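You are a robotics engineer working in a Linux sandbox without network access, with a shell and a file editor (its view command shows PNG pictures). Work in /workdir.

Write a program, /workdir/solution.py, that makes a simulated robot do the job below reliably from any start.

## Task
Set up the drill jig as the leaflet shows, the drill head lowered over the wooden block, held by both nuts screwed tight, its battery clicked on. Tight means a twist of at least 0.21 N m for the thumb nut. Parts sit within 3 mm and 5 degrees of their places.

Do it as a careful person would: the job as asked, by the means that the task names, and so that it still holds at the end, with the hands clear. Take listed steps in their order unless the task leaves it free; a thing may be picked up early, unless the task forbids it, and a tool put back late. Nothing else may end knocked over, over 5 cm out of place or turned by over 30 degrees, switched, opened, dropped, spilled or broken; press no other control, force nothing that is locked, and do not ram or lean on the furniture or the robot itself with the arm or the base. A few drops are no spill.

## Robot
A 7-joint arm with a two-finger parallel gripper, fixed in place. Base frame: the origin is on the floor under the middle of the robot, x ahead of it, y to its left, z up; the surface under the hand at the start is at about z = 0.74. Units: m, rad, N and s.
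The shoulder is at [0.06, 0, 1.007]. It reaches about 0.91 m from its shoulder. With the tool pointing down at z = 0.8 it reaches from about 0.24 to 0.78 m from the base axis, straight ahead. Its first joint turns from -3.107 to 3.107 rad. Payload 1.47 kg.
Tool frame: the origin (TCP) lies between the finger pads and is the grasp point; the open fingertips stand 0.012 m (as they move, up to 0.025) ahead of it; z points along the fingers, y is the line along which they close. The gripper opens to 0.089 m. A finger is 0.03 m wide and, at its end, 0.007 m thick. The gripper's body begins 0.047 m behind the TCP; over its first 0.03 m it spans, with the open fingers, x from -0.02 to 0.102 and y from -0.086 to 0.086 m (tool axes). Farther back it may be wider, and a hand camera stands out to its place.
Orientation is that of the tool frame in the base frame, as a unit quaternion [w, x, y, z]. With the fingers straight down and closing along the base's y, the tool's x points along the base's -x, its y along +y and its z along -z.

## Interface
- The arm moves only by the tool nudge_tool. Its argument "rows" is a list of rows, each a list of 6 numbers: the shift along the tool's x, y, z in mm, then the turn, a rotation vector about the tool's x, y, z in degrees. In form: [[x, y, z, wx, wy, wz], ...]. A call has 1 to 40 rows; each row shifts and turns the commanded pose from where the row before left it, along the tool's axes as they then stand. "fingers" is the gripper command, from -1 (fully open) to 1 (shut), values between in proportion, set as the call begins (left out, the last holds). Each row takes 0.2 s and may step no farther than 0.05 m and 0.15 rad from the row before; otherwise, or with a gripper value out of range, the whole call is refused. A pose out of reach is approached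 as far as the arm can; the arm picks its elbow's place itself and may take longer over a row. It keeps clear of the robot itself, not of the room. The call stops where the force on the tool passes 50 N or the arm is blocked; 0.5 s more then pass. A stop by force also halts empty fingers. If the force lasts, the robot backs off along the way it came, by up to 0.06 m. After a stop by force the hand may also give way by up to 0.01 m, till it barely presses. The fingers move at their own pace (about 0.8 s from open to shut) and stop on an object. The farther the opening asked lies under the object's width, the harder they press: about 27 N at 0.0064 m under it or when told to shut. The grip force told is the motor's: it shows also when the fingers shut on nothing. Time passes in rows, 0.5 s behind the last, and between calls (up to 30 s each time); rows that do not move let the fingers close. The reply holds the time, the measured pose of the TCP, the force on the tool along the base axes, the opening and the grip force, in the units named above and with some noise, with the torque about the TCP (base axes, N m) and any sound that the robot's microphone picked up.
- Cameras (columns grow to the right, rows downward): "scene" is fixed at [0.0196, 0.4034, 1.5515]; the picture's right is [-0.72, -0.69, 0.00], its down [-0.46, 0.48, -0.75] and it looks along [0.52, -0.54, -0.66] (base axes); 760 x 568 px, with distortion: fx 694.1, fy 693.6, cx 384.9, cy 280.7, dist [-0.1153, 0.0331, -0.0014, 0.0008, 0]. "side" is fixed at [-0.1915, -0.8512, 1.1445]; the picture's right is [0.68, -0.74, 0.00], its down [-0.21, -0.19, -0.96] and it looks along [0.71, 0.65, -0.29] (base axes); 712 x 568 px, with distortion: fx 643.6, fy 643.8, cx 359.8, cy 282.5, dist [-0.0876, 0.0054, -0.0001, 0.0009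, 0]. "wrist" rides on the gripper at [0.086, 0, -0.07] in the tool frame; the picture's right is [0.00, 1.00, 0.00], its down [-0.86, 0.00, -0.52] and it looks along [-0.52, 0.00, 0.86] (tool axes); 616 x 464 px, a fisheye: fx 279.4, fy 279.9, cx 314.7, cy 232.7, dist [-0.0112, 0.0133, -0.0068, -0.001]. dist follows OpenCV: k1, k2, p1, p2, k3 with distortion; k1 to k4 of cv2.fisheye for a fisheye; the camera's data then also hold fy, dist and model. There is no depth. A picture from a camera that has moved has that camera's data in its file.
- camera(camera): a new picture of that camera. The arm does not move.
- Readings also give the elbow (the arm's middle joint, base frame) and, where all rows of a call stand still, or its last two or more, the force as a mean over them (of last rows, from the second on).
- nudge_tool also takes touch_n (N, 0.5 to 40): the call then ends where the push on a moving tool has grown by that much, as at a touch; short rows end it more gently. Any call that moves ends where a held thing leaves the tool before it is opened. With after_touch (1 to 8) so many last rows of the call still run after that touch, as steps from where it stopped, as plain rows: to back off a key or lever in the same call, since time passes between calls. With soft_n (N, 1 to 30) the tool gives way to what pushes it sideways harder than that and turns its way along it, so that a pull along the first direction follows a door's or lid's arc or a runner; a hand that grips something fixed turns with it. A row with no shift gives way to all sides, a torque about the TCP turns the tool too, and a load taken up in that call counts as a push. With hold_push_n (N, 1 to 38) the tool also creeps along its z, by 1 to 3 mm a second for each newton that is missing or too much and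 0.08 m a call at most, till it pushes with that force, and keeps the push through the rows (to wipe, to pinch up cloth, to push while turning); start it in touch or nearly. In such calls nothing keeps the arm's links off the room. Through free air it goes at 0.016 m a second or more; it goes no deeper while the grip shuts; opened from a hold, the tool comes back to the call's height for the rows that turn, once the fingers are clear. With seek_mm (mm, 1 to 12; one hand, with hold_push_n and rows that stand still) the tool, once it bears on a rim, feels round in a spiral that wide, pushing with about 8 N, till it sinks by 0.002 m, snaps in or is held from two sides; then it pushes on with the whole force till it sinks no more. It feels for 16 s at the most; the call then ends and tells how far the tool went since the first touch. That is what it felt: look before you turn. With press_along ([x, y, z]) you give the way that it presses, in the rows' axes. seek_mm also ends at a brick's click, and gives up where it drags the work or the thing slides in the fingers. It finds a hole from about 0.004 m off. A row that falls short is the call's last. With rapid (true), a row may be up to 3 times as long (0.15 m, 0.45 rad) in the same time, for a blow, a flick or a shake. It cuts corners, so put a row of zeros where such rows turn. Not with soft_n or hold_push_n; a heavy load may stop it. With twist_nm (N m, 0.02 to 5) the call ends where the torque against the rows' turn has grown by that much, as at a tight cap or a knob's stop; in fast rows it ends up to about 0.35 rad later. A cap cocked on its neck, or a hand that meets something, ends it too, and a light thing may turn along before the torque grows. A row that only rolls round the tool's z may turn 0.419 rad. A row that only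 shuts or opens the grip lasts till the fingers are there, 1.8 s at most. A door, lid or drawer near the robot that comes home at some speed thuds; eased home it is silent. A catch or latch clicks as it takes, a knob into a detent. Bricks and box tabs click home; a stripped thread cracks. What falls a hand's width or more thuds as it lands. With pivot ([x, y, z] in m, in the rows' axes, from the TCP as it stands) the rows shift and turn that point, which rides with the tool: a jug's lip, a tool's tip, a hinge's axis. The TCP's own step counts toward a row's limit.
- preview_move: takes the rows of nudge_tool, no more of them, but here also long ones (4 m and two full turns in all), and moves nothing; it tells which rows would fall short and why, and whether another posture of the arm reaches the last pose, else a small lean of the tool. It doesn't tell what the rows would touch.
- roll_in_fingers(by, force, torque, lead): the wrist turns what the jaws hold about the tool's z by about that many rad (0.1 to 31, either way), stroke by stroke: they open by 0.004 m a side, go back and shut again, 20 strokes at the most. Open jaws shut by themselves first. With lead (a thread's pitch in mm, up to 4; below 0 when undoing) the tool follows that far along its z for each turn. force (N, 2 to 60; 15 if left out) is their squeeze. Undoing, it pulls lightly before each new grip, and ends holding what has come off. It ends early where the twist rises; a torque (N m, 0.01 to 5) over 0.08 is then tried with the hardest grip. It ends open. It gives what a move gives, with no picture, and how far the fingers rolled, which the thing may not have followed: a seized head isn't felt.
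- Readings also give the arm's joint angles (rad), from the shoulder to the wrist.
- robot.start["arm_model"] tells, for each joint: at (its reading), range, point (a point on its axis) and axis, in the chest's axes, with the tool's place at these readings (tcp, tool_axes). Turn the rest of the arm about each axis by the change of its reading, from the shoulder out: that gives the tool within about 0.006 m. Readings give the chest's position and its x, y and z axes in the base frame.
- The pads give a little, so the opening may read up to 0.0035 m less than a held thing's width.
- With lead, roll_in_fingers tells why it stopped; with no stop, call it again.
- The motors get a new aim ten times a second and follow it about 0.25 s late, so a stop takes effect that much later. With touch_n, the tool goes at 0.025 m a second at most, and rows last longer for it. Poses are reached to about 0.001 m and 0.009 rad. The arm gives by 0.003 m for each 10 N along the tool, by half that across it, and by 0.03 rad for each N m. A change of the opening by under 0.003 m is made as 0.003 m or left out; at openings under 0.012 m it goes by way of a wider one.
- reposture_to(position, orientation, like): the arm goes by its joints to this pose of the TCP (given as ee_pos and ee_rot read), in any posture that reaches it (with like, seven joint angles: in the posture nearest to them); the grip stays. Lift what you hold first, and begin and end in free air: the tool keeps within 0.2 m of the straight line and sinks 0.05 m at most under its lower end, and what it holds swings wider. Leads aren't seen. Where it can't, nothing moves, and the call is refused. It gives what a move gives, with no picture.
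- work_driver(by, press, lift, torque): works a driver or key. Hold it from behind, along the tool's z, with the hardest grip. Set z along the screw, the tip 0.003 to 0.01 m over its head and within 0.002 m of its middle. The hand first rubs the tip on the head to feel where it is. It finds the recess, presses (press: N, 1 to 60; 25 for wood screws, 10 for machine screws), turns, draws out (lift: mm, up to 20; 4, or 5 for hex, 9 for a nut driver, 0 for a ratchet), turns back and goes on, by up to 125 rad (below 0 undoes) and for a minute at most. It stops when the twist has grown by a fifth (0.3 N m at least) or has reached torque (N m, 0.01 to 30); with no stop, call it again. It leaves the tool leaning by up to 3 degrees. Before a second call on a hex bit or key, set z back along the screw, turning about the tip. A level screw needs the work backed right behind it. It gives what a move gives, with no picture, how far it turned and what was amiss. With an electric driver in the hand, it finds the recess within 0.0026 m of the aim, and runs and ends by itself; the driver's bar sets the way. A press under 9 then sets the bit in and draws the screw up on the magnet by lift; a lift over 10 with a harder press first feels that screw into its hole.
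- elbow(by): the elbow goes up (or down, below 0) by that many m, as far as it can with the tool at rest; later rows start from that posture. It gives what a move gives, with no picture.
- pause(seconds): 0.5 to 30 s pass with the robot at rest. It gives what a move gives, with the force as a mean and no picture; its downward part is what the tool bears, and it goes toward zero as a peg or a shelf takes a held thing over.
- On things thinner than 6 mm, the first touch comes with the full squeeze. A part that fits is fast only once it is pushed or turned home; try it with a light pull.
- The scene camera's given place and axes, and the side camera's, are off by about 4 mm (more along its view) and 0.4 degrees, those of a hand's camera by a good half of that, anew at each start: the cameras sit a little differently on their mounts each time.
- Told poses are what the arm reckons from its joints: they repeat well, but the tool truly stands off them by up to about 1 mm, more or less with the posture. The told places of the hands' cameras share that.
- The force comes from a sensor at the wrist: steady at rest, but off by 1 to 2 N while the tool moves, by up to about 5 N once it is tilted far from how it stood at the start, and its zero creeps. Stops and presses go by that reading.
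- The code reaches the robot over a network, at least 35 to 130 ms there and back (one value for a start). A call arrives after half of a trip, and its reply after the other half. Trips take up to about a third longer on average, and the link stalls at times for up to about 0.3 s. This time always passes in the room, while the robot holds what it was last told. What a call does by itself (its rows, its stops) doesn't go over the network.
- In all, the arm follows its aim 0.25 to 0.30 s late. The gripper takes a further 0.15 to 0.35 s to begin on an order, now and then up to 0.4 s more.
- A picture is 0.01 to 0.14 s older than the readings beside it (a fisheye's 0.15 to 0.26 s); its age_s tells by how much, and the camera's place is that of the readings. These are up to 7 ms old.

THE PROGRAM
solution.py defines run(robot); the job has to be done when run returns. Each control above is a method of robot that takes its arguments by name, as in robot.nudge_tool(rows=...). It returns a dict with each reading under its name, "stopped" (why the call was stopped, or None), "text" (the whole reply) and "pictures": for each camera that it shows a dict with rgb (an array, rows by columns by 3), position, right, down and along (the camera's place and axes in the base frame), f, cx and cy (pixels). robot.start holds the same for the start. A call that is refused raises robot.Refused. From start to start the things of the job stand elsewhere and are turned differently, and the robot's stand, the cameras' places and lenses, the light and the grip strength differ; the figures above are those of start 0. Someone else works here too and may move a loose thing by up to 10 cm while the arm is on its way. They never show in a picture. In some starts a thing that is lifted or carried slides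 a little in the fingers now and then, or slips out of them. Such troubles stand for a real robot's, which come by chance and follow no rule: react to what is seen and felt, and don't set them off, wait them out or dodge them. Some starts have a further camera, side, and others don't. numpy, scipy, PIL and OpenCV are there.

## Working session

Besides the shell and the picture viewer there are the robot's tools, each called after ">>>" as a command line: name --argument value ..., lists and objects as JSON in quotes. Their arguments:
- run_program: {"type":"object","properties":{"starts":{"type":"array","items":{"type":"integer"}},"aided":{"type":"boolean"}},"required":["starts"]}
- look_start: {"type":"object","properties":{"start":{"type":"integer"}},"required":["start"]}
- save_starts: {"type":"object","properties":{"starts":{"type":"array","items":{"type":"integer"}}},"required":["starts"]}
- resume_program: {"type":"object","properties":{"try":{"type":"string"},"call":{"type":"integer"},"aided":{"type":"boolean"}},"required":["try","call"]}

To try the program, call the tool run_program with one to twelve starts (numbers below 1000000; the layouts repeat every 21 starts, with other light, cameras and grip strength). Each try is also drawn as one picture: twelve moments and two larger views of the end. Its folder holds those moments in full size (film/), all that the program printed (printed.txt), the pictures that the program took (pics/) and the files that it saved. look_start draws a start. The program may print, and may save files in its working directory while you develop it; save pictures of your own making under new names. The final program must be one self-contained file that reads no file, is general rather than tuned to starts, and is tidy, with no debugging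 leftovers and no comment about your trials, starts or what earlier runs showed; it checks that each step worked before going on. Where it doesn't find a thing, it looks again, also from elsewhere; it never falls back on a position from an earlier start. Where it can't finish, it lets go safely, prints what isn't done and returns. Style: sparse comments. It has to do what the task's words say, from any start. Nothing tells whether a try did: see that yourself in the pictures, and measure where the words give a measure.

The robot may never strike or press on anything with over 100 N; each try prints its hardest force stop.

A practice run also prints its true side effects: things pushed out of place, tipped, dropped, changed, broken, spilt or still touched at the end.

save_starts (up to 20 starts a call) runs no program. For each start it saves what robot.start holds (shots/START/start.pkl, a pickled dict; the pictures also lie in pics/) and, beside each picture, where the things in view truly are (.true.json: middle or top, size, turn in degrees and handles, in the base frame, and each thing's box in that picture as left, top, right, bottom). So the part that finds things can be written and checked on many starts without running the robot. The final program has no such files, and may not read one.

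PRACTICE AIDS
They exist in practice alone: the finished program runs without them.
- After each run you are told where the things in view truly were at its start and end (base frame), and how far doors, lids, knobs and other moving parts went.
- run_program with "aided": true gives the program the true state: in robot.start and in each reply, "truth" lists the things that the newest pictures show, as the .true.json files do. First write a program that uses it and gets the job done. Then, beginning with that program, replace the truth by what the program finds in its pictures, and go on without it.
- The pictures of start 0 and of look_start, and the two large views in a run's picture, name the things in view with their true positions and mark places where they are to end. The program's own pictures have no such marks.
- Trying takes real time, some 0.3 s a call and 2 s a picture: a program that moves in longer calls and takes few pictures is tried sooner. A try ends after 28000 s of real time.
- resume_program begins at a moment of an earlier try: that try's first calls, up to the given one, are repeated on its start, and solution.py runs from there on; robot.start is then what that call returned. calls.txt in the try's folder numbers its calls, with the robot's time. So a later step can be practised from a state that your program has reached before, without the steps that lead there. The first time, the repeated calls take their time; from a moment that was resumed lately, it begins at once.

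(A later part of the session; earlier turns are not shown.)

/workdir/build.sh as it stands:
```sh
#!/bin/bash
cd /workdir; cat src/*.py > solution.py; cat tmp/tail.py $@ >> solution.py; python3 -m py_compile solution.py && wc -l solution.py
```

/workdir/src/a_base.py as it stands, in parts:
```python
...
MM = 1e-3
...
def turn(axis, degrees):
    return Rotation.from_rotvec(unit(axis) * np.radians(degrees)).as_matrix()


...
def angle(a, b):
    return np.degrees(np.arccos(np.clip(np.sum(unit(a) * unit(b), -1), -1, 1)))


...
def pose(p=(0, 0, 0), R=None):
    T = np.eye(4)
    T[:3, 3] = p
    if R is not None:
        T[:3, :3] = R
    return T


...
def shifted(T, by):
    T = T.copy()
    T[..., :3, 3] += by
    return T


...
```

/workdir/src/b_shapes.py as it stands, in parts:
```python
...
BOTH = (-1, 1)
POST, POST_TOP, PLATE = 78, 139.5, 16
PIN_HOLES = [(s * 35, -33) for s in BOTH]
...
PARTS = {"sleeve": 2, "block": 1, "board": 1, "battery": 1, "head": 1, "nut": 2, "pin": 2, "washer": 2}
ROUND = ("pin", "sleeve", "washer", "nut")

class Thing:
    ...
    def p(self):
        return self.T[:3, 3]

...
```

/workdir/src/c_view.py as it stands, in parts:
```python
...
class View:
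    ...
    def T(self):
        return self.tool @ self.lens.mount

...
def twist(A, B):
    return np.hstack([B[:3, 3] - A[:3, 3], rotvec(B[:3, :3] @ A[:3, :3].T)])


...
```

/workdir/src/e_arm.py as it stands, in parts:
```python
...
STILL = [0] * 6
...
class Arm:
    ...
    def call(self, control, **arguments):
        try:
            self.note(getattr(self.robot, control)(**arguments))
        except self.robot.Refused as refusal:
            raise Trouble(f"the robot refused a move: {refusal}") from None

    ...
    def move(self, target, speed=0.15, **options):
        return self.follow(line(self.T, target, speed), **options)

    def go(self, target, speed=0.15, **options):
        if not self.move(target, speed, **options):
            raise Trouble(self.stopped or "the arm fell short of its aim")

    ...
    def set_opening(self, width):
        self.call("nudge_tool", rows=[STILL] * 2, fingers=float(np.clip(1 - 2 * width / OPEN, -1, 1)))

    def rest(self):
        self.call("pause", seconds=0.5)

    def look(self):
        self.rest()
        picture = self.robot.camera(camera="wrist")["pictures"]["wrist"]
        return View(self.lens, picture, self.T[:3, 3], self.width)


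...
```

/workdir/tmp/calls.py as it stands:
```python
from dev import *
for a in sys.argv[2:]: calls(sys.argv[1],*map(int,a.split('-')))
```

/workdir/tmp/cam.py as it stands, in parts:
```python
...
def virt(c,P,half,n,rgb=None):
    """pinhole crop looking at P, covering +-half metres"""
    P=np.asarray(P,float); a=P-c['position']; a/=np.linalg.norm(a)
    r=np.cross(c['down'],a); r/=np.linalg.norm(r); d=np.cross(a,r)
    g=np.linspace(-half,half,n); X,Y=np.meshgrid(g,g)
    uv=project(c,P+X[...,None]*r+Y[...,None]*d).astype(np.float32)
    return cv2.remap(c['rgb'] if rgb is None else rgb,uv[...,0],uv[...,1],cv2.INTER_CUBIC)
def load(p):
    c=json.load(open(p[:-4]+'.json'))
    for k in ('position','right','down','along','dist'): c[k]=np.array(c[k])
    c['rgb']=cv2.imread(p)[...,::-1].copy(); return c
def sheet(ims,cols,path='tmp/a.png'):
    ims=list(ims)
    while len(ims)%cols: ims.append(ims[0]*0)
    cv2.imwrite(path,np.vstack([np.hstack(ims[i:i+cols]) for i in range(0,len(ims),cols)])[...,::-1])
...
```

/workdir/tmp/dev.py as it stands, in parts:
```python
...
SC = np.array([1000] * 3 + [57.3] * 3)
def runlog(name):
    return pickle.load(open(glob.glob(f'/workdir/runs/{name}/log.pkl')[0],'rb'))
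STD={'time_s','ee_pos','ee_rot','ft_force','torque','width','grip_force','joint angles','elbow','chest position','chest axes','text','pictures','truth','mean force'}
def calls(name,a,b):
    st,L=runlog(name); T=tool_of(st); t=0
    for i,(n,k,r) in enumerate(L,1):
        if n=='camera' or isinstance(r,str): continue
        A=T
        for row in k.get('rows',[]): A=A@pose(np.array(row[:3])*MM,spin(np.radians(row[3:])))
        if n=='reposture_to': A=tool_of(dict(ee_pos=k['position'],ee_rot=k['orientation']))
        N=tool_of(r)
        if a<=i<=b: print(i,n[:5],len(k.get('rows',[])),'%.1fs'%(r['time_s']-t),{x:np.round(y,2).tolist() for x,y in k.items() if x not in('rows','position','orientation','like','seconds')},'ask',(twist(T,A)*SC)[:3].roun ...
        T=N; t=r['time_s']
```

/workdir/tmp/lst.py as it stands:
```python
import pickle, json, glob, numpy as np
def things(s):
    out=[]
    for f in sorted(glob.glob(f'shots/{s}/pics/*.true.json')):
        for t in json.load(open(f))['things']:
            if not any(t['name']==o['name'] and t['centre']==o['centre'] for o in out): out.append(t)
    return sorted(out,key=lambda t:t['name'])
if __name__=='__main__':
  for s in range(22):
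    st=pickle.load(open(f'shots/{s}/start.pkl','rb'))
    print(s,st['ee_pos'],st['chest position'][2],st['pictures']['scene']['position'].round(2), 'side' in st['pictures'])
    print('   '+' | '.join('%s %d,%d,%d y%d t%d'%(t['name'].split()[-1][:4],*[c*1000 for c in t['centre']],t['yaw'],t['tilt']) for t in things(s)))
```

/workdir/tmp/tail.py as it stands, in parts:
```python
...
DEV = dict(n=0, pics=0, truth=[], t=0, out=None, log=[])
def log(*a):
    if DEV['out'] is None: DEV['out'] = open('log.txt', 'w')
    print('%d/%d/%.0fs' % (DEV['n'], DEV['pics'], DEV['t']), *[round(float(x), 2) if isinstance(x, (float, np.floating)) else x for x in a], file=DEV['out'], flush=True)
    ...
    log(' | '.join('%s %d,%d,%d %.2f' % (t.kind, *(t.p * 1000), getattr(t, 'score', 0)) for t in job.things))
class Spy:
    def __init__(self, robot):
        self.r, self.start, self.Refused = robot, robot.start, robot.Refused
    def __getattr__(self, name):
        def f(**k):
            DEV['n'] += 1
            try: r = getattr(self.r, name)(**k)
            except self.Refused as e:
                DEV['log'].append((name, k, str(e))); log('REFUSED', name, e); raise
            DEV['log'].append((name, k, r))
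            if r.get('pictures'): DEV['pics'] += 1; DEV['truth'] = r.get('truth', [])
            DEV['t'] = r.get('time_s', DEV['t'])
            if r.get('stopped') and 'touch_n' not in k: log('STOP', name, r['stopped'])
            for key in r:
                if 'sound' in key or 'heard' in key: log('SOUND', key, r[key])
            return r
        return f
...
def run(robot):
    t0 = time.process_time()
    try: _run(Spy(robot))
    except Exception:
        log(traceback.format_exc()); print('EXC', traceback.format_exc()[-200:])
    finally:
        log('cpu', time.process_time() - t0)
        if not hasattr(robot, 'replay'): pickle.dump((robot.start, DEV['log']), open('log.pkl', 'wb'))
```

```bash
cd /workdir && ls -la runs/009_start8 runs/008_start0; ls runs/009_start8/pics | head -8;  ls runs/009_start8/pics | wc -l; cat runs/009_start8/printed.txt; sed -n 70,76p runs/009_start8/calls.txt | cut -c1-300
```

```text
runs/008_start0:
total 9540
drwxr-xr-x  4 agent agent    4096 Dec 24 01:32 .
drwxr-xr-x 20 agent agent    4096 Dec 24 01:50 ..
-rw-r--r--  1 agent agent     544 Jan  1  1970 calls.txt
drwxr-xr-x  2 agent agent    4096 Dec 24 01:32 film
-rw-r--r--  1 agent agent 1114093 Jan  1  1970 film.png
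-rw-r--r--  1 agent agent 8625894 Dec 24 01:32 log.pkl
drwxr-xr-x  2 agent agent    4096 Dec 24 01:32 pics
-rw-r--r--  1 agent agent       0 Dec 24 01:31 printed.txt
-rw-r--r--  1 agent agent    5723 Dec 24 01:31 solution.py

runs/009_start8:
total 1336
drwxr-xr-x  4 agent agent    4096 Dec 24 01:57 .
drwxr-xr-x 20 agent agent    4096 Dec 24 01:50 ..
-rw-r--r--  1 agent agent    7613 Jan  1  1970 calls.txt
drwxr-xr-x  2 agent agent    4096 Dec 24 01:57 film
-rw-r--r--  1 agent agent 1268122 Jan  1  1970 film.png
-rw-r--r--  1 agent agent    7778 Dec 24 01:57 log.txt
drwxr-xr-x  2 agent agent    4096 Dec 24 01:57 pics
-rw-r--r--  1 agent agent     205 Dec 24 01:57 printed.txt
-rw-r--r--  1 agent agent   59506 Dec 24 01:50 solution.py
000_scene.json
000_scene.png
000_side.json
000_side.png
000_wrist.json
000_wrist.png
004_wrist.json
004_wrist.png
126
EXC tion.py", line 1230, in run
    job.fit(seat)
    ~~~~~~~^^^^^^
  File "solution.py", line 1194, in fit
    raise Trouble(f"no way to take the {seat.kind}")
<run_path>.Trouble: no way to take the nut

70 127.3 s nudge_tool
71 128.1 s nudge_tool
72 132.6 s nudge_tool
73 134.0 s nudge_tool
74 135.2 s nudge_tool
75 136.4 s nudge_tool
76 138.1 s nudge_tool
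```

```bash
cd /workdir && python3 - <<'E'
s=open('tmp/tail.py').read()
s=s.replace("DEV['log'].append((name, k, r))","DEV['log'].append((name, k, slim(r)))").replace("(robot.start, DEV['log'])","(slim(robot.start), DEV['log'])")
s=s.replace("class Spy:","def slim(r):\n    return {**r, 'pictures': {n: {k: v for k, v in p.items() if k != 'rgb'} for n, p in (r.get('pictures') or {}).items()}}\nclass Spy:")
s=s.replace("traceback.format_exc()[-200:]","traceback.format_exc().splitlines()[-1][:150]")
open('tmp/tail.py','w').write(s)
s=open('tmp/dev.py').read()
s=s.replace("""    return pickle.load(open(glob.glob(f'/workdir/runs/{name}/log.pkl')[0],'rb'))""","""    return pickle.load(open(rundir(name)+'/log.pkl','rb'))
def rundir(name): return sorted(glob.glob(f'/workdir/runs/{name}'))[-1]
def withpic(name,i,r):
    return {**r,'pictures':{n:{**p,'rgb':cv2.imread(f'{rundir(name)}/pics/{i:03d}_{n}.png')[...,::-1].copy()} for n,p in r['pictures'].items()}}""")
open('tmp/dev.py','w').write(s)
E
cat > tmp/x1.py <<'E'
def _run(robot):
    arm=Arm(robot); T0=arm.T
    N=lambda rows,**k: arm.call('nudge_tool',rows=rows,**k)
    arm.rest(); arm.rest(); N([STILL]*2); N([STILL]*2); N([STILL]*2)
    for d in (.2,.2,.2,-.2,-.2,-.2,1,-1,3,-3): N([[d,0,0,0,0,0]])
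    for d in (.2,.2,.2,-.2,-.2,-.2,1,-1): N([[0,d,0,0,0,0]])
    log(twist(T0,arm.T)*SC)
    arm.go(T0); arm.move(shifted(T0,-.02*Z),.008,touch_n=3); log(arm.reply['text'])
    # unwind
    arm.set_opening(.04); log(arm.q)
    for k in range(7):
        a=np.degrees(arm.q[6]+2.7); n=int(abs(a)/23)+1
        N([[0,0,0,0,0,-a/n]]*n); arm.set_opening(0); z=arm.T[2,3]; q=arm.q[6]
        N([[0,0,3*20/360,0,0,20]]*15,twist_nm=.12,hold_push_n=4)
        log(k,(z-arm.T[2,3])*1000,arm.q[6]-q,arm.T[:3,3]*1000,arm.force,arm.torque)
        if arm.q[6]-q<5: log(arm.reply['text']); break
        arm.set_opening(.04)
    arm.rest(); log(arm.torque)
    for k in range(6):
        N([[0,0,0,0,0,3]]*3+[STILL]*3,twist_nm=.1); log(arm.q[6],arm.torque,arm.force)
        if abs(arm.torque[2])>.4: break
    arm.set_opening(.04); arm.look()
E
./build.sh tmp/x1.py
```

```text
1297 solution.py
```

>>> resume_program --try "009_start8" --call 348 --aided true

```text
start 8: the program ran to its end; ended at 612 s after 55 calls; force stops 0; side effects: none; picture: runs/010_start8/film.png
truly, at the start (base frame, m): waste board middle [0.69, -0.144, 0.746], turned 150.0 degrees; wooden block middle [0.438, 0.254, 0.749], turned 139.0 degrees; stop pin middle [0.401, -0.035, 0.764], turned 132.0 degrees; depth sleeve middle [0.615, 0.23, 0.797], turned -90.0 degrees; thick washer middle [0.52, -0.335, 0.758], turned -90.0 degrees; stop pin middle [0.515, 0.014, 0.764], turned -80.0 degrees; depth sleeve middle [0.615, 0.17, 0.797], turned -90.0 degrees; thick washer middle [0.524, -0.433, 0.75], turned -91.0 degrees; small drill head middle [0.61, -0.405, 0.827], turned -90.0 degrees; thumb nut middle [0.383, -0.207, 0.748], turned 174.0 degrees; thumb nut middle [0.345,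 -0.397, 0.748], turned 114.0 degrees; battery pack middle [0.704, -0.417, 0.757], turned 35.0 degrees
truly, at the end (base frame, m): waste board middle [0.535, -0.151, 0.762], turned 90.0 degrees; wooden block middle [0.535, -0.15, 0.777], turned 90.0 degrees; stop pin middle [0.502, -0.115, 0.768], turned -154.0 degrees; depth sleeve middle [0.535, -0.228, 0.805], turned -134.0 degrees; thick washer middle [0.534, -0.228, 0.875], turned -105.0 degrees; stop pin middle [0.502, -0.185, 0.768], turned -110.0 degrees; depth sleeve middle [0.535, -0.072, 0.805], turned -120.0 degrees; thick washer middle [0.535, -0.072, 0.875], turned -90.0 degrees; small drill head middle [0.535, -0.15, 0.862], turned -90.0 degrees; thumb nut middle [0.383, -0.207, 0.748], turned 174.0 degrees; thumb nut middle [0.535, -0.072, 0.889], turned -67.0 degrees; battery pack middle [0.704, -0.417, 0.757], turned 35.0 degrees; leaflet middle [0.927, -0.023, 0.873], turned -95.0 degrees
```

```bash
cd /workdir && ls runs | tail -1; grep -v -E '^(chest|elbow|ee_rot|time_s|joint)' runs/010*/log.txt | cut -c1-300; python3 tmp/calls.py '010*' 1-34
```

```text
010_start8
23/0/545s [-0.3 -0.5  0.5  0.   0.   0. ]
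25/0/549s time_s: 549.3
ee_pos: [0.5342, -0.0711, 0.9139]
ft_force: [-0.9, -2.7, -0.6]
torque: [0.08, -0.02, 0.04]
width: 0.03
grip_force: 28.0
stopped in row 13: the force on the tool changed by as much as was asked; the commanded pose now lies on the row's line, as far along as the tool got
26/0/551s [-0.14  0.09 -0.    2.1  -0.    0.95  0.72]
29/0/558s 0 1.4 5.22 [533.7 -72.4 912.9] [-4.7 -5.2  4.6] [0.2  0.07 0.05]
33/0/569s 1 1.5 5.22 [534.9 -71.8 908.7] [-2.2 -4.1  3.9] [-0.03  0.09  0.05]
37/0/580s 2 1.6 5.21 [534.1 -72.1 903.9] [-5.1 -4.9  4.6] [-0.05  0.11  0.04]
41/0/591s 3 1.7 5.2 [533.4 -72.6 899.5] [-4.9 -3.2  4.6] [-0.07  0.08  0.05]
45/0/599s STOP nudge_tool stopped in row 3: the torque grew by the amount asked; the commanded pose is now the measured one
45/0/599s 4 -0.1 0.5 [534.7 -70.7 897.8] [ 0.  -1.   0.2] [0.14 0.02 0.01]
45/0/599s time_s: 599.2
ee_pos: [0.5347, -0.0707, 0.8978]
ft_force: [0.0, -1.0, 0.2]
torque: [0.14, 0.02, 0.01]
width: 0.0284
grip_force: 27.7
stopped in row 3: the torque grew by the amount asked; the commanded pose is now the measured one
46/0/600s [0.13 0.04 0.01]
47/0/602s -2.01 [0.1  0.04 0.04] [ 0.26 -0.6  -0.69]
48/0/604s -1.85 [0.12 0.08 0.02] [ 0.52 -0.54 -0.8 ]
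49/0/606s -1.7 [0.09 0.03 0.03] [ 0.2  -0.4  -0.85]
50/0/607s STOP nudge_tool stopped in row 3: the torque grew by the amount asked; the commanded pose is now the measured one
50/0/607s -1.64 [0.05 0.07 0.  ] [ 0.3 -0.1 -0.4]
51/0/608s STOP nudge_tool stopped in row 3: the torque grew by the amount asked; the commanded pose is now the measured one
51/0/608s -1.56 [ 0.14  0.07 -0.04] [ 0.4 -0.6 -0.7]
52/0/609s STOP nudge_tool stopped in row 3: the torque grew by the amount asked; the commanded pose is now the measured one
52/0/609s -1.5 [ 0.12  0.04 -0.01] [ 0.2 -0.7 -0.8]
55/1/612s cpu 0.16Traceback (most recent call last):
  File "/workdir/tmp/calls.py", line 2, in <module>
    for a in sys.argv[2:]: calls(sys.argv[1],*map(int,a.split('-')))
                           ~~~~~^^^^^^^^^^^^^^^^^^^^^^^^^^^^^^^^^^^^
  File "/workdir/tmp/dev.py", line 41, in calls
    st,L=runlog(name); T=tool_of(st); t=0
         ~~~~~~^^^^^^
  File "/workdir/tmp/dev.py", line 35, in runlog
    return pickle.load(open(rundir(name)+'/log.pkl','rb'))
                       ~~~~^^^^^^^^^^^^^^^^^^^^^^^^^^^^^^
FileNotFoundError: [Errno 2] No such file or directory: '/workdir/runs/010_start8/log.pkl'
```

```bash
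cd /workdir && sed -i "s/if not hasattr(robot, 'replay')/if not DEV.get('replay')/" tmp/tail.py
cat > tmp/x1.py <<'E'
def _run(robot):
    arm=Arm(robot); T0=arm.T
    N=lambda rows,**k: arm.call('nudge_tool',rows=rows,**k)
    def tr():
        robot.camera(camera='wrist'); log([(t['centre'],t['yaw'],t['tilt']) for t in DEV['truth'] if 'nut' in t['name'] and t['centre'][2]>.8])
    arm.rest(); arm.rest(); N([STILL]*2); N([STILL]*2); N([STILL]*2)
    for d in (.2,.2,.2,-.2,-.2,-.2,1,-1,3,-3): N([[d,0,0,0,0,0]])
    for d in (.2,.2,.2,-.2,-.2,-.2,1,-1): N([[0,d,0,0,0,0]])
    log(twist(T0,arm.T)*SC)
    arm.go(T0); arm.move(shifted(T0,-.025*Z),.008,touch_n=3); tr()
    arm.set_opening(.04); tr()
    arm.go(pose([.5351,-.0719,.909],T0[:3,:3]))
    for k in range(5):
        arm.call("roll_in_fingers", by=12.566, force=15, torque=0.3); tr()
        if arm.stopped: break
    a=np.degrees(arm.q[6]); n=int(abs(a)/23)+1
    N([[0,0,0,0,0,-a/n]]*n); arm.set_opening(0); arm.rest()
    for k in range(12):
        N([[0,0,0,0,0,1.5]]*3+[STILL]*3)
    tr(); arm.set_opening(.04); arm.look()
E
./build.sh tmp/x1.py; sed -i "s/'w%.1f'%(r\['width'\]\*1000),/'w%.1f'%(r['width']*1000),'Mz',r['torque'][2],/" tmp/dev.py
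```

```text
1295 solution.py
```

>>> resume_program --try "009_start8" --call 348 --aided true

```text
start 8: the program ran to its end; ended at 751 s after 56 calls; force stops 0; side effects: none; picture: runs/011_start8/film.png
truly, at the start (base frame, m): waste board middle [0.69, -0.144, 0.746], turned 150.0 degrees; wooden block middle [0.438, 0.254, 0.749], turned 139.0 degrees; stop pin middle [0.401, -0.035, 0.764], turned 132.0 degrees; depth sleeve middle [0.615, 0.23, 0.797], turned -90.0 degrees; thick washer middle [0.52, -0.335, 0.758], turned -90.0 degrees; stop pin middle [0.515, 0.014, 0.764], turned -80.0 degrees; depth sleeve middle [0.615, 0.17, 0.797], turned -90.0 degrees; thick washer middle [0.524, -0.433, 0.75], turned -91.0 degrees; small drill head middle [0.61, -0.405, 0.827], turned -90.0 degrees; thumb nut middle [0.383, -0.207, 0.748], turned 174.0 degrees; thumb nut middle [0.345, -0.397, 0.748], turned 114.0 degrees; battery pack middle [0.704, -0.417, 0.757], turned 35.0 degrees
truly, at the end (base frame, m): waste board middle [0.535, -0.151, 0.762], turned 90.0 degrees; wooden block middle [0.535, -0.15, 0.777], turned 90.0 degrees; stop pin middle [0.502, -0.115, 0.768], turned -154.0 degrees; depth sleeve middle [0.535, -0.228, 0.805], turned -134.0 degrees; thick washer middle [0.535, -0.229, 0.875], turned -105.0 degrees; stop pin middle [0.502, -0.185, 0.768], turned -110.0 degrees; depth sleeve middle [0.535, -0.072, 0.805], turned -120.0 degrees; thick washer middle [0.535, -0.072, 0.875], turned -90.0 degrees; small drill head middle [0.535, -0.15, 0.862], turned -90.0 degrees; thumb nut middle [0.383, -0.207, 0.748], turned 174.0 degrees; thumb nut middle [0.535, -0.072, 0.886], turned 85.0 degrees; battery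 pack middle [0.704, -0.417, 0.757], turned 35.0 degrees; leaflet middle [0.927, -0.023, 0.873], turned -95.0 degrees
```

```bash
cd /workdir && ls runs | tail -1; grep -v -E '^(chest|elbow|ee_rot|time_s|joint)' runs/011*/log.txt | cut -c1-300; python3 tmp/calls.py '011*' 1-64
```

```text
011_start8
23/0/545s [ 0.3 -1.4 -0.3  0.   0.   0. ]
26/1/548s [([0.535, -0.072, 0.901], 114.0, 1)]
28/2/550s [([0.535, -0.072, 0.893], 114.0, 0)]
31/3/602s [([0.535, -0.072, 0.891], 115.0, 0)]
33/4/654s [([0.535, -0.072, 0.888], 118.0, 0)]
35/5/708s [([0.535, -0.072, 0.886], 128.0, 0)]
36/5/722s STOP roll_in_fingers the twist at the wrist rose to the torque asked for
37/6/722s [([0.535, -0.072, 0.886], 95.0, 0)]
53/7/748s [([0.535, -0.072, 0.886], 85.0, 0)]
56/8/750s cpu 0.24
1 pause 0 526.0s {} ask [0. 0. 0.] err [ 0.  -0.1  0.   0.   0.   0. ] F [-0.2 -0.2 -1.6] w30.0 Mz 0.01 
2 pause 0 1.0s {} ask [0. 0. 0.] err [0.  0.1 0.  0.  0.  0. ] F [-0.2 -0.2 -1.6] w30.0 Mz 0.02 
3 nudge 2 1.1s {} ask [0. 0. 0.] err [0. 0. 0. 0. 0. 0.] F [-0.1 -0.2 -1.6] w30.0 Mz 0.01 {"joints allow a turn about the tool's z of": [2.269, -3.665]}
4 nudge 2 1.0s {} ask [0. 0. 0.] err [0. 0. 0. 0. 0. 0.] F [-0.2 -0.2 -1.6] w30.0 Mz 0.01 {"joints allow a turn about the tool's z of": [2.269, -3.665]}
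5 nudge 2 1.0s {} ask [0. 0. 0.] err [ 0.  -0.1  0.   0.   0.   0. ] F [-0.2 -0.2 -1.6] w30.0 Mz 0.02 {"joints allow a turn about the tool's z of": [2.269, -3.665]}
6 nudge 1 0.9s {} ask [ 0.1 -0.2  0. ] err [-0.1  0.3 -0.   0.   0.   0. ] F [-0.1 -0.3 -1.7] w30.0 Mz 0.02 {"joints allow a turn about the tool's z of": [2.269, -3.665]}
7 nudge 1 0.8s {} ask [ 0.1 -0.2  0. ] err [ 0.8 -1.4 -0.3  0.   0.   0. ] F [-0.2 -0.4 -1.7] w30.0 Mz 0.02 {"joints allow a turn about the tool's z of": [2.269, -3.665]}
8 nudge 1 0.8s {} ask [ 0.1 -0.2  0. ] err [-0.1  0.4  0.2  0.   0.   0. ] F [-0.2 -0.4 -1.8] w30.0 Mz 0.02 {"joints allow a turn about the tool's z of": [2.269, -3.665]}
9 nudge 1 0.8s {} ask [-0.1  0.2 -0. ] err [ 0.1 -0.3 -0.1  0.   0.   0. ] F [-0.4 -0.5 -1.6] w30.0 Mz 0.02 {"joints allow a turn about the tool's z of": [2.269, -3.665]}
10 nudge 1 0.9s {} ask [-0.1  0.2 -0. ] err [ 0.1 -0.2  0.   0.   0.   0. ] F [-0.2 -0.5 -1.7] w30.0 Mz 0.02 {"joints allow a turn about the tool's z of": [2.269, -3.665]}
11 nudge 1 0.8s {} ask [-0.1  0.2 -0. ] err [ 0.1 -0.2  0.   0.   0.   0. ] F [-0.2 -0.6 -1.8] w30.0 Mz 0.02 {"joints allow a turn about the tool's z of": [2.269, -3.665]}
12 nudge 1 0.8s {} ask [ 0.6 -0.8  0. ] err [-0.6  0.7  0.7  0.   0.   0. ] F [ 0.1 -0.4 -1.7] w30.0 Mz 0.02 {"joints allow a turn about the tool's z of": [2.269, -3.665]}
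13 nudge 1 0.9s {} ask [-0.6  0.8 -0. ] err [ 0.1  0.3 -0.4  0.   0.   0. ] F [-0.2 -0.6 -1.5] w30.0 Mz 0.02 {"joints allow a turn about the tool's z of": [2.269, -3.665]}
14 nudge 1 0.8s {} ask [ 1.9 -2.3  0. ] err [-0.5 -0.2 -0.3  0.   0.   0. ] F [-0.3 -0.5 -1.1] w30.0 Mz 0.02 {"joints allow a turn about the tool's z of": [2.269, -3.665]}
15 nudge 1 0.8s {} ask [-1.9  2.3 -0. ] err [ 0.4 -0.6  0.   0.   0.   0. ] F [ 0.  -0.7 -1.3] w30.0 Mz 0.02 {"joints allow a turn about the tool's z of": [2.269, -3.665]}
16 nudge 1 0.8s {} ask [-0.2 -0.1 -0. ] err [ 0.2  0.  -0.1  0.   0.   0. ] F [ 0.1 -0.7 -1.5] w30.0 Mz 0.02 {"joints allow a turn about the tool's z of": [2.269, -3.665]}
17 nudge 1 0.8s {} ask [-0.2 -0.1 -0. ] err [0.2 0.1 0.  0.  0.  0. ] F [ 0.  -0.7 -1.5] w30.0 Mz 0.02 {"joints allow a turn about the tool's z of": [2.269, -3.665]}
18 nudge 1 0.9s {} ask [-0.2 -0.1 -0. ] err [0.2 0.1 0.  0.  0.  0. ] F [ 0.  -0.6 -1.4] w30.0 Mz 0.02 {"joints allow a turn about the tool's z of": [2.269, -3.665]}
19 nudge 1 0.8s {} ask [0.2 0.1 0. ] err [-0.2 -0.1 -0.   0.   0.   0. ] F [ 0.1 -0.7 -1.2] w30.0 Mz 0.01 {"joints allow a turn about the tool's z of": [2.269, -3.665]}
20 nudge 1 0.8s {} ask [0.2 0.1 0. ] err [-0.2 -0.1 -0.   0.   0.   0. ] F [ 0.  -0.7 -1.4] w30.0 Mz 0.01 {"joints allow a turn about the tool's z of": [2.269, -3.665]}
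21 nudge 1 0.9s {} ask [0.2 0.1 0. ] err [-0.2 -0.1 -0.   0.   0.   0. ] F [-0.1 -0.7 -1.5] w30.0 Mz 0.02 {"joints allow a turn about the tool's z of": [2.269, -3.665]}
22 nudge 1 0.8s {} ask [-0.8 -0.6 -0. ] err [0.8 0.6 0.  0.  0.  0. ] F [ 0.1 -0.7 -1.5] w30.0 Mz 0.02 {"joints allow a turn about the tool's z of": [2.269, -3.665]}
23 nudge 1 0.8s {} ask [0.8 0.6 0. ] err [-0.8 -0.6 -0.   0.   0.   0. ] F [ 0.1 -0.6 -1.5] w30.0 Mz 0.02 {"joints allow a turn about the tool's z of": [2.269, -3.665]}
24 nudge 1 0.8s {} ask [-0.3  1.4  0.3] err [-0.2  0.9  0.9  0.   0.   0. ] F [ 0.  -0.5 -1.8] w30.0 Mz 0.02 {"joints allow a turn about the tool's z of": [2.269, -3.665]}
25 nudge 17 2.7s {'touch_n': 3} ask [  0.2  -0.9 -25.9] err [ 0.1 -0.1 13.7  0.   0.   0. ] F [-0.3 -1.  -1.6] w30.0 Mz 0.02 {'stopped': "stopped in row 10: the force on the tool changed by as much as was asked; the commanded pose now lies on the row's line, as far along as the tool got", "joints allow a turn about the tool's z of": [2.269, -3.665], 'stopped in row 10': "the force on the tool changed by as much as was asked; the commanded pose now lies on the row's line, as far along as the tool got"}
27 nudge 2 1.5s {'fingers': 0.1} ask [0. 0. 0.] err [0.  0.  0.1 0.  0.  0. ] F [-0.2 -0.6 -1.3] w39.9 Mz 0.02 {"joints allow a turn about the tool's z of": [2.269, -3.665]}
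29 nudge 1 1.0s {} ask [  0.5  -1.3 -13. ] err [-0.1  0.2  0.5  0.   0.   0. ] F [-0.2 -0.2 -1. ] w39.9 Mz 0.02 {"joints allow a turn about the tool's z of": [2.269, -3.665]}
30 roll_ 0 51.4s {'by': 12.57, 'force': 15, 'torque': 0.3} ask [0. 0. 0.] err [ 0.4 -0.4 -2.3 -0.7  0.1 -0.5] F [ 0.3 -0.3 -1.1] w44.9 Mz 0.03 {'fingers rolled': 12.566, 'strokes': 6}
32 roll_ 0 51.9s {'by': 12.57, 'force': 15, 'torque': 0.3} ask [0. 0. 0.] err [-0.6  0.5 -2.4 -0.8  0.1 -0.5] F [ 0.4 -0.7 -1.4] w44.6 Mz 0.03 {'fingers rolled': 12.566, 'strokes': 6}
34 roll_ 0 53.5s {'by': 12.57, 'force': 15, 'torque': 0.3} ask [0. 0. 0.] err [ 0.5  0.  -2.3 -0.9  0.   0.2] F [ 0.5 -1.1 -1. ] w44.9 Mz 0.02 {'fingers rolled': 12.566, 'strokes': 6}
36 roll_ 0 13.9s {'by': 12.57, 'force': 15, 'torque': 0.3} ask [0. 0. 0.] err [ -0.2   0.2  -0.1   0.1  -1.1 -34.8] F [ 0.4 -0.7 -0.8] w43.6 Mz 0.02 {'stopped': 'the twist at the wrist rose to the torque asked for', 'fingers rolled': 0.349, 'strokes': 2}
38 nudge 4 1.6s {} ask [0. 0. 0.] err [ 0.3 -0.2  0.5  0.  -0.2 -0. ] F [ 0.6 -1.  -1. ] w43.6 Mz 0.03 {"joints allow a turn about the tool's z of": [2.967, -2.967]}
39 nudge 2 1.7s {'fingers': 1.0} ask [0. 0. 0.] err [ 0.   0.3 -0.1  0.1 -0.  -0.1] F [ 0.5 -0.9 -0.8] w29.7 Mz 0.02 {"joints allow a turn about the tool's z of": [2.967, -2.967]}
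40 pause 0 1.0s {} ask [0. 0. 0.] err [ 0.  -0.1  0.   0.   0.   0. ] F [ 0.6 -0.7 -0.7] w29.7 Mz -0.05 
41 nudge 6 1.9s {} ask [0. 0. 0.] err [-0.2  0.1  0.   0.2  0.4  0.6] F [ 0.2 -1.3 -0.5] w29.0 Mz 0.16 {"joints allow a turn about the tool's z of": [2.967, -3.142]}
42 nudge 6 1.8s {} ask [0. 0. 0.] err [ 0.8 -0.2  0.3  0.1 -0.2 -0. ] F [ 3.2 -2.4 -1. ] w28.7 Mz 0.3 {"joints allow a turn about the tool's z of": [2.793, -3.142]}
43 nudge 6 1.8s {} ask [0. 0. 0.] err [-0.2  0.   0.  -0.1 -0.1  0.2] F [ 3.6 -2.8 -0.9] w28.7 Mz 0.4 {"joints allow a turn about the tool's z of": [2.793, -3.316]}
44 nudge 6 1.8s {} ask [0. 0. 0.] err [-0.3  0.1 -0.1  0.1  0.1  0. ] F [ 2.6 -2.9 -0.6] w29.0 Mz 0.49 {"joints allow a turn about the tool's z of": [2.793, -3.316]}
45 nudge 6 1.9s {} ask [0. 0. 0.] err [ 0.   0.1 -0.4 -0.  -0.1 -0.4] F [ 0.3 -1.9 -0.6] w29.7 Mz 0.36 {"joints allow a turn about the tool's z of": [2.618, -3.491]}
46 nudge 6 1.8s {} ask [0. 0. 0.] err [0.  0.  0.  0.1 0.1 0.3] F [ 0.2 -1.5 -0.8] w29.7 Mz 0.24 {"joints allow a turn about the tool's z of": [2.618, -3.491]}
47 nudge 6 1.8s {} ask [0. 0. 0.] err [ 0.   0.  -0.1 -0.2  0.1 -0.2] F [ 0.3 -1.5 -0.8] w30.0 Mz 0.26 {"joints allow a turn about the tool's z of": [2.443, -3.665]}
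48 nudge 6 1.9s {} ask [0. 0. 0.] err [-0.1  0.   0.   0.  -0.2 -0.1] F [ 0.5 -1.2 -0.9] w30.0 Mz 0.23 {"joints allow a turn about the tool's z of": [2.443, -3.665]}
49 nudge 6 1.8s {} ask [0. 0. 0.] err [ 0.   0.1 -0.1 -0.  -0.  -0.1] F [ 0.3 -1.4 -0.8] w30.0 Mz 0.18 {"joints allow a turn about the tool's z of": [2.269, -3.665]}
50 nudge 6 1.8s {} ask [0. 0. 0.] err [-0.1  0.   0.   0.1 -0.1 -0.3] F [ 0.3 -1.5 -0.9] w29.7 Mz 0.1 {"joints allow a turn about the tool's z of": [2.269, -3.84]}
51 nudge 6 1.8s {} ask [0. 0. 0.] err [-0.2  0.2 -0.1 -0.1 -0.   0.2] F [-0.3 -0.8 -0.4] w28.7 Mz -0.02 {"joints allow a turn about the tool's z of": [2.094, -3.84]}
52 nudge 6 1.9s {} ask [0. 0. 0.] err [ 0.2 -0.1  0.  -0.1 -0.   0.4] F [ 0.2 -2.  -1.1] w28.4 Mz 0.36 {"joints allow a turn about the tool's z of": [2.094, -4.014]}
54 nudge 2 1.5s {'fingers': 0.1} ask [0. 0. 0.] err [-0.1  0.   0.   0.  -0.  -0.8] F [ 0.4 -1.3 -1.2] w39.6 Mz 0.01 {"joints allow a turn about the tool's z of": [2.094, -4.014]}
55 pause 0 1.0s {} ask [0. 0. 0.] err [0.  0.  0.  0.  0.  0.2] F [ 0.5 -1.2 -1.1] w39.6 Mz 0.03 
```

```bash
cd /workdir && sed -i "s/'truth','mean force'}/'truth','mean force',\"joints allow a turn about the tool's z of\"}/; s/{x:y for x,y in r.items() if x not in STD and y is not None}/{x:str(y)[:110] for x,y in r.items() if x not in STD and y is not None and not x.startswith('stopped in')}/" tmp/dev.py
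cat > src/f_seats.py <<'E'


# ---------------------------------------------------------------- the leaflet's steps

class Seat:
    """A part's place on the jig, how far above it the part first meets the jig, and where it may be let go (mm)."""

    def __init__(self, kind, place, entry, releases=(0,)):
        self.kind, self.T, self.entry = kind, pose(np.array(place) * MM), entry * MM
        self.releases = np.array(releases) * MM
        self.thing = None

    def goals(self, jig, release):
        # Wood that leans toward the fences takes the hand camera's bracket past the post.
        T = jig.T @ self.T @ pose(release * Z, turn(X, -7 * (self.kind in WOOD)))
        return np.array([T @ pose(R=turn(Z, a)) for a in range(0, 360, 15 if self.kind in ROUND else 180)])

    def allows(self, G):
        """Which grasps suit the way this part goes in."""
        pitch = angle(G[:, :3, 2], -Z)
        if self.kind in WOOD:
            return (pitch > 7) & (pitch < 16) & (G[:, 2, 0] < 0)
        return pitch < {"washer": 39, "nut": 31, "battery": 26, "sleeve": 61, "pin": 53, "head": 61}[self.kind]


def leaflet_steps():
    posts = [s * POST for s in BOTH]
    return ([Seat("pin", (x, y, 12), 12, (0, 4)) for x, y in PIN_HOLES]
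            + [Seat("board", (0, 0, 6), 33, (3,)), Seat("block", (0, 0, 21), 21, (3,))]
            + [Seat("sleeve", (x, 0, 49.5), POST_TOP) for x in posts]
            + [Seat("head", (0, 0, 106), POST_TOP - 99)]
            + [Seat("washer", (x, 0, 119.5), POST_TOP - 117, (1, 6, 12)) for x in posts]
            + [Seat("nut", (x, 0, 130), POST_TOP - 122, (8,)) for x in posts]
            + [Seat("battery", (0, 0, 183.6), 6)])
E
sed -i 's/^ROUND = ("pin", "sleeve", "washer", "nut")/ROUND, WOOD = ("pin", "sleeve", "washer", "nut"), ("board", "block")/' src/b_shapes.py
grep -rn "189.8\|183" src/*.py | head; ls pics; python3 - <<'E'
import json
d=json.load(open('/workdir/shots/8/pics/000_scene.true.json')); print({k:(v if k!='things' else v[-1]) for k,v in d.items()})
E
```

```text
src/f_seats.py:34:            + [Seat("battery", (0, 0, 183.6), 6)])
{'time_s': 0.0, 'things': {'name': 'battery pack', 'centre': [0.704, -0.417, 0.757], 'size': [0.04, 0.042, 0.034], 'yaw': 35.0, 'tilt': 0, 'foot_top_z': [0.74, 0.774], 'box': [574, 407, 616, 451]}}
```

```bash
cd /workdir && ls runs/009_start8/pics | grep png | tr '\n' ' ' | sed 's/_wrist.png//g'; cat > tmp/t.py <<'E'
import cam,numpy as np
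R='runs/009_start8/pics/%03d_wrist.png'
import glob
n=sorted(int(f[-13:-10]) for f in glob.glob('runs/009_start8/pics/*wrist.png'))
ims=[cam.virt(cam.load(R%n[k]),P,h,400) for k,P,h in ((41,(.61,-.405,.89),.05),(42,(.61,-.405,.89),.05),(45,(.535,-.15,.925),.05),(47,(.704,-.417,.757),.04),(50,(.535,-.15,.925),.05),(57,(.345,-.397,.748),.03))]
cam.sheet([(255*(i/255.)**.6).astype('uint8') for i in ims],3)
E
python3 tmp/t.py
```

```text
000_scene.png 000_side.png 000 004 007 011 014 018 021 025 029 032 036 041 045 063 068 073 080 083 103 108 112 119 122 140 144 149 154 158 176 180 184 191 194 211 218 222 226 230 246 253 257 261 264 282 286 290 297 300 318 322 326 334 338 355 359 363 368 371 388 392 400 
```

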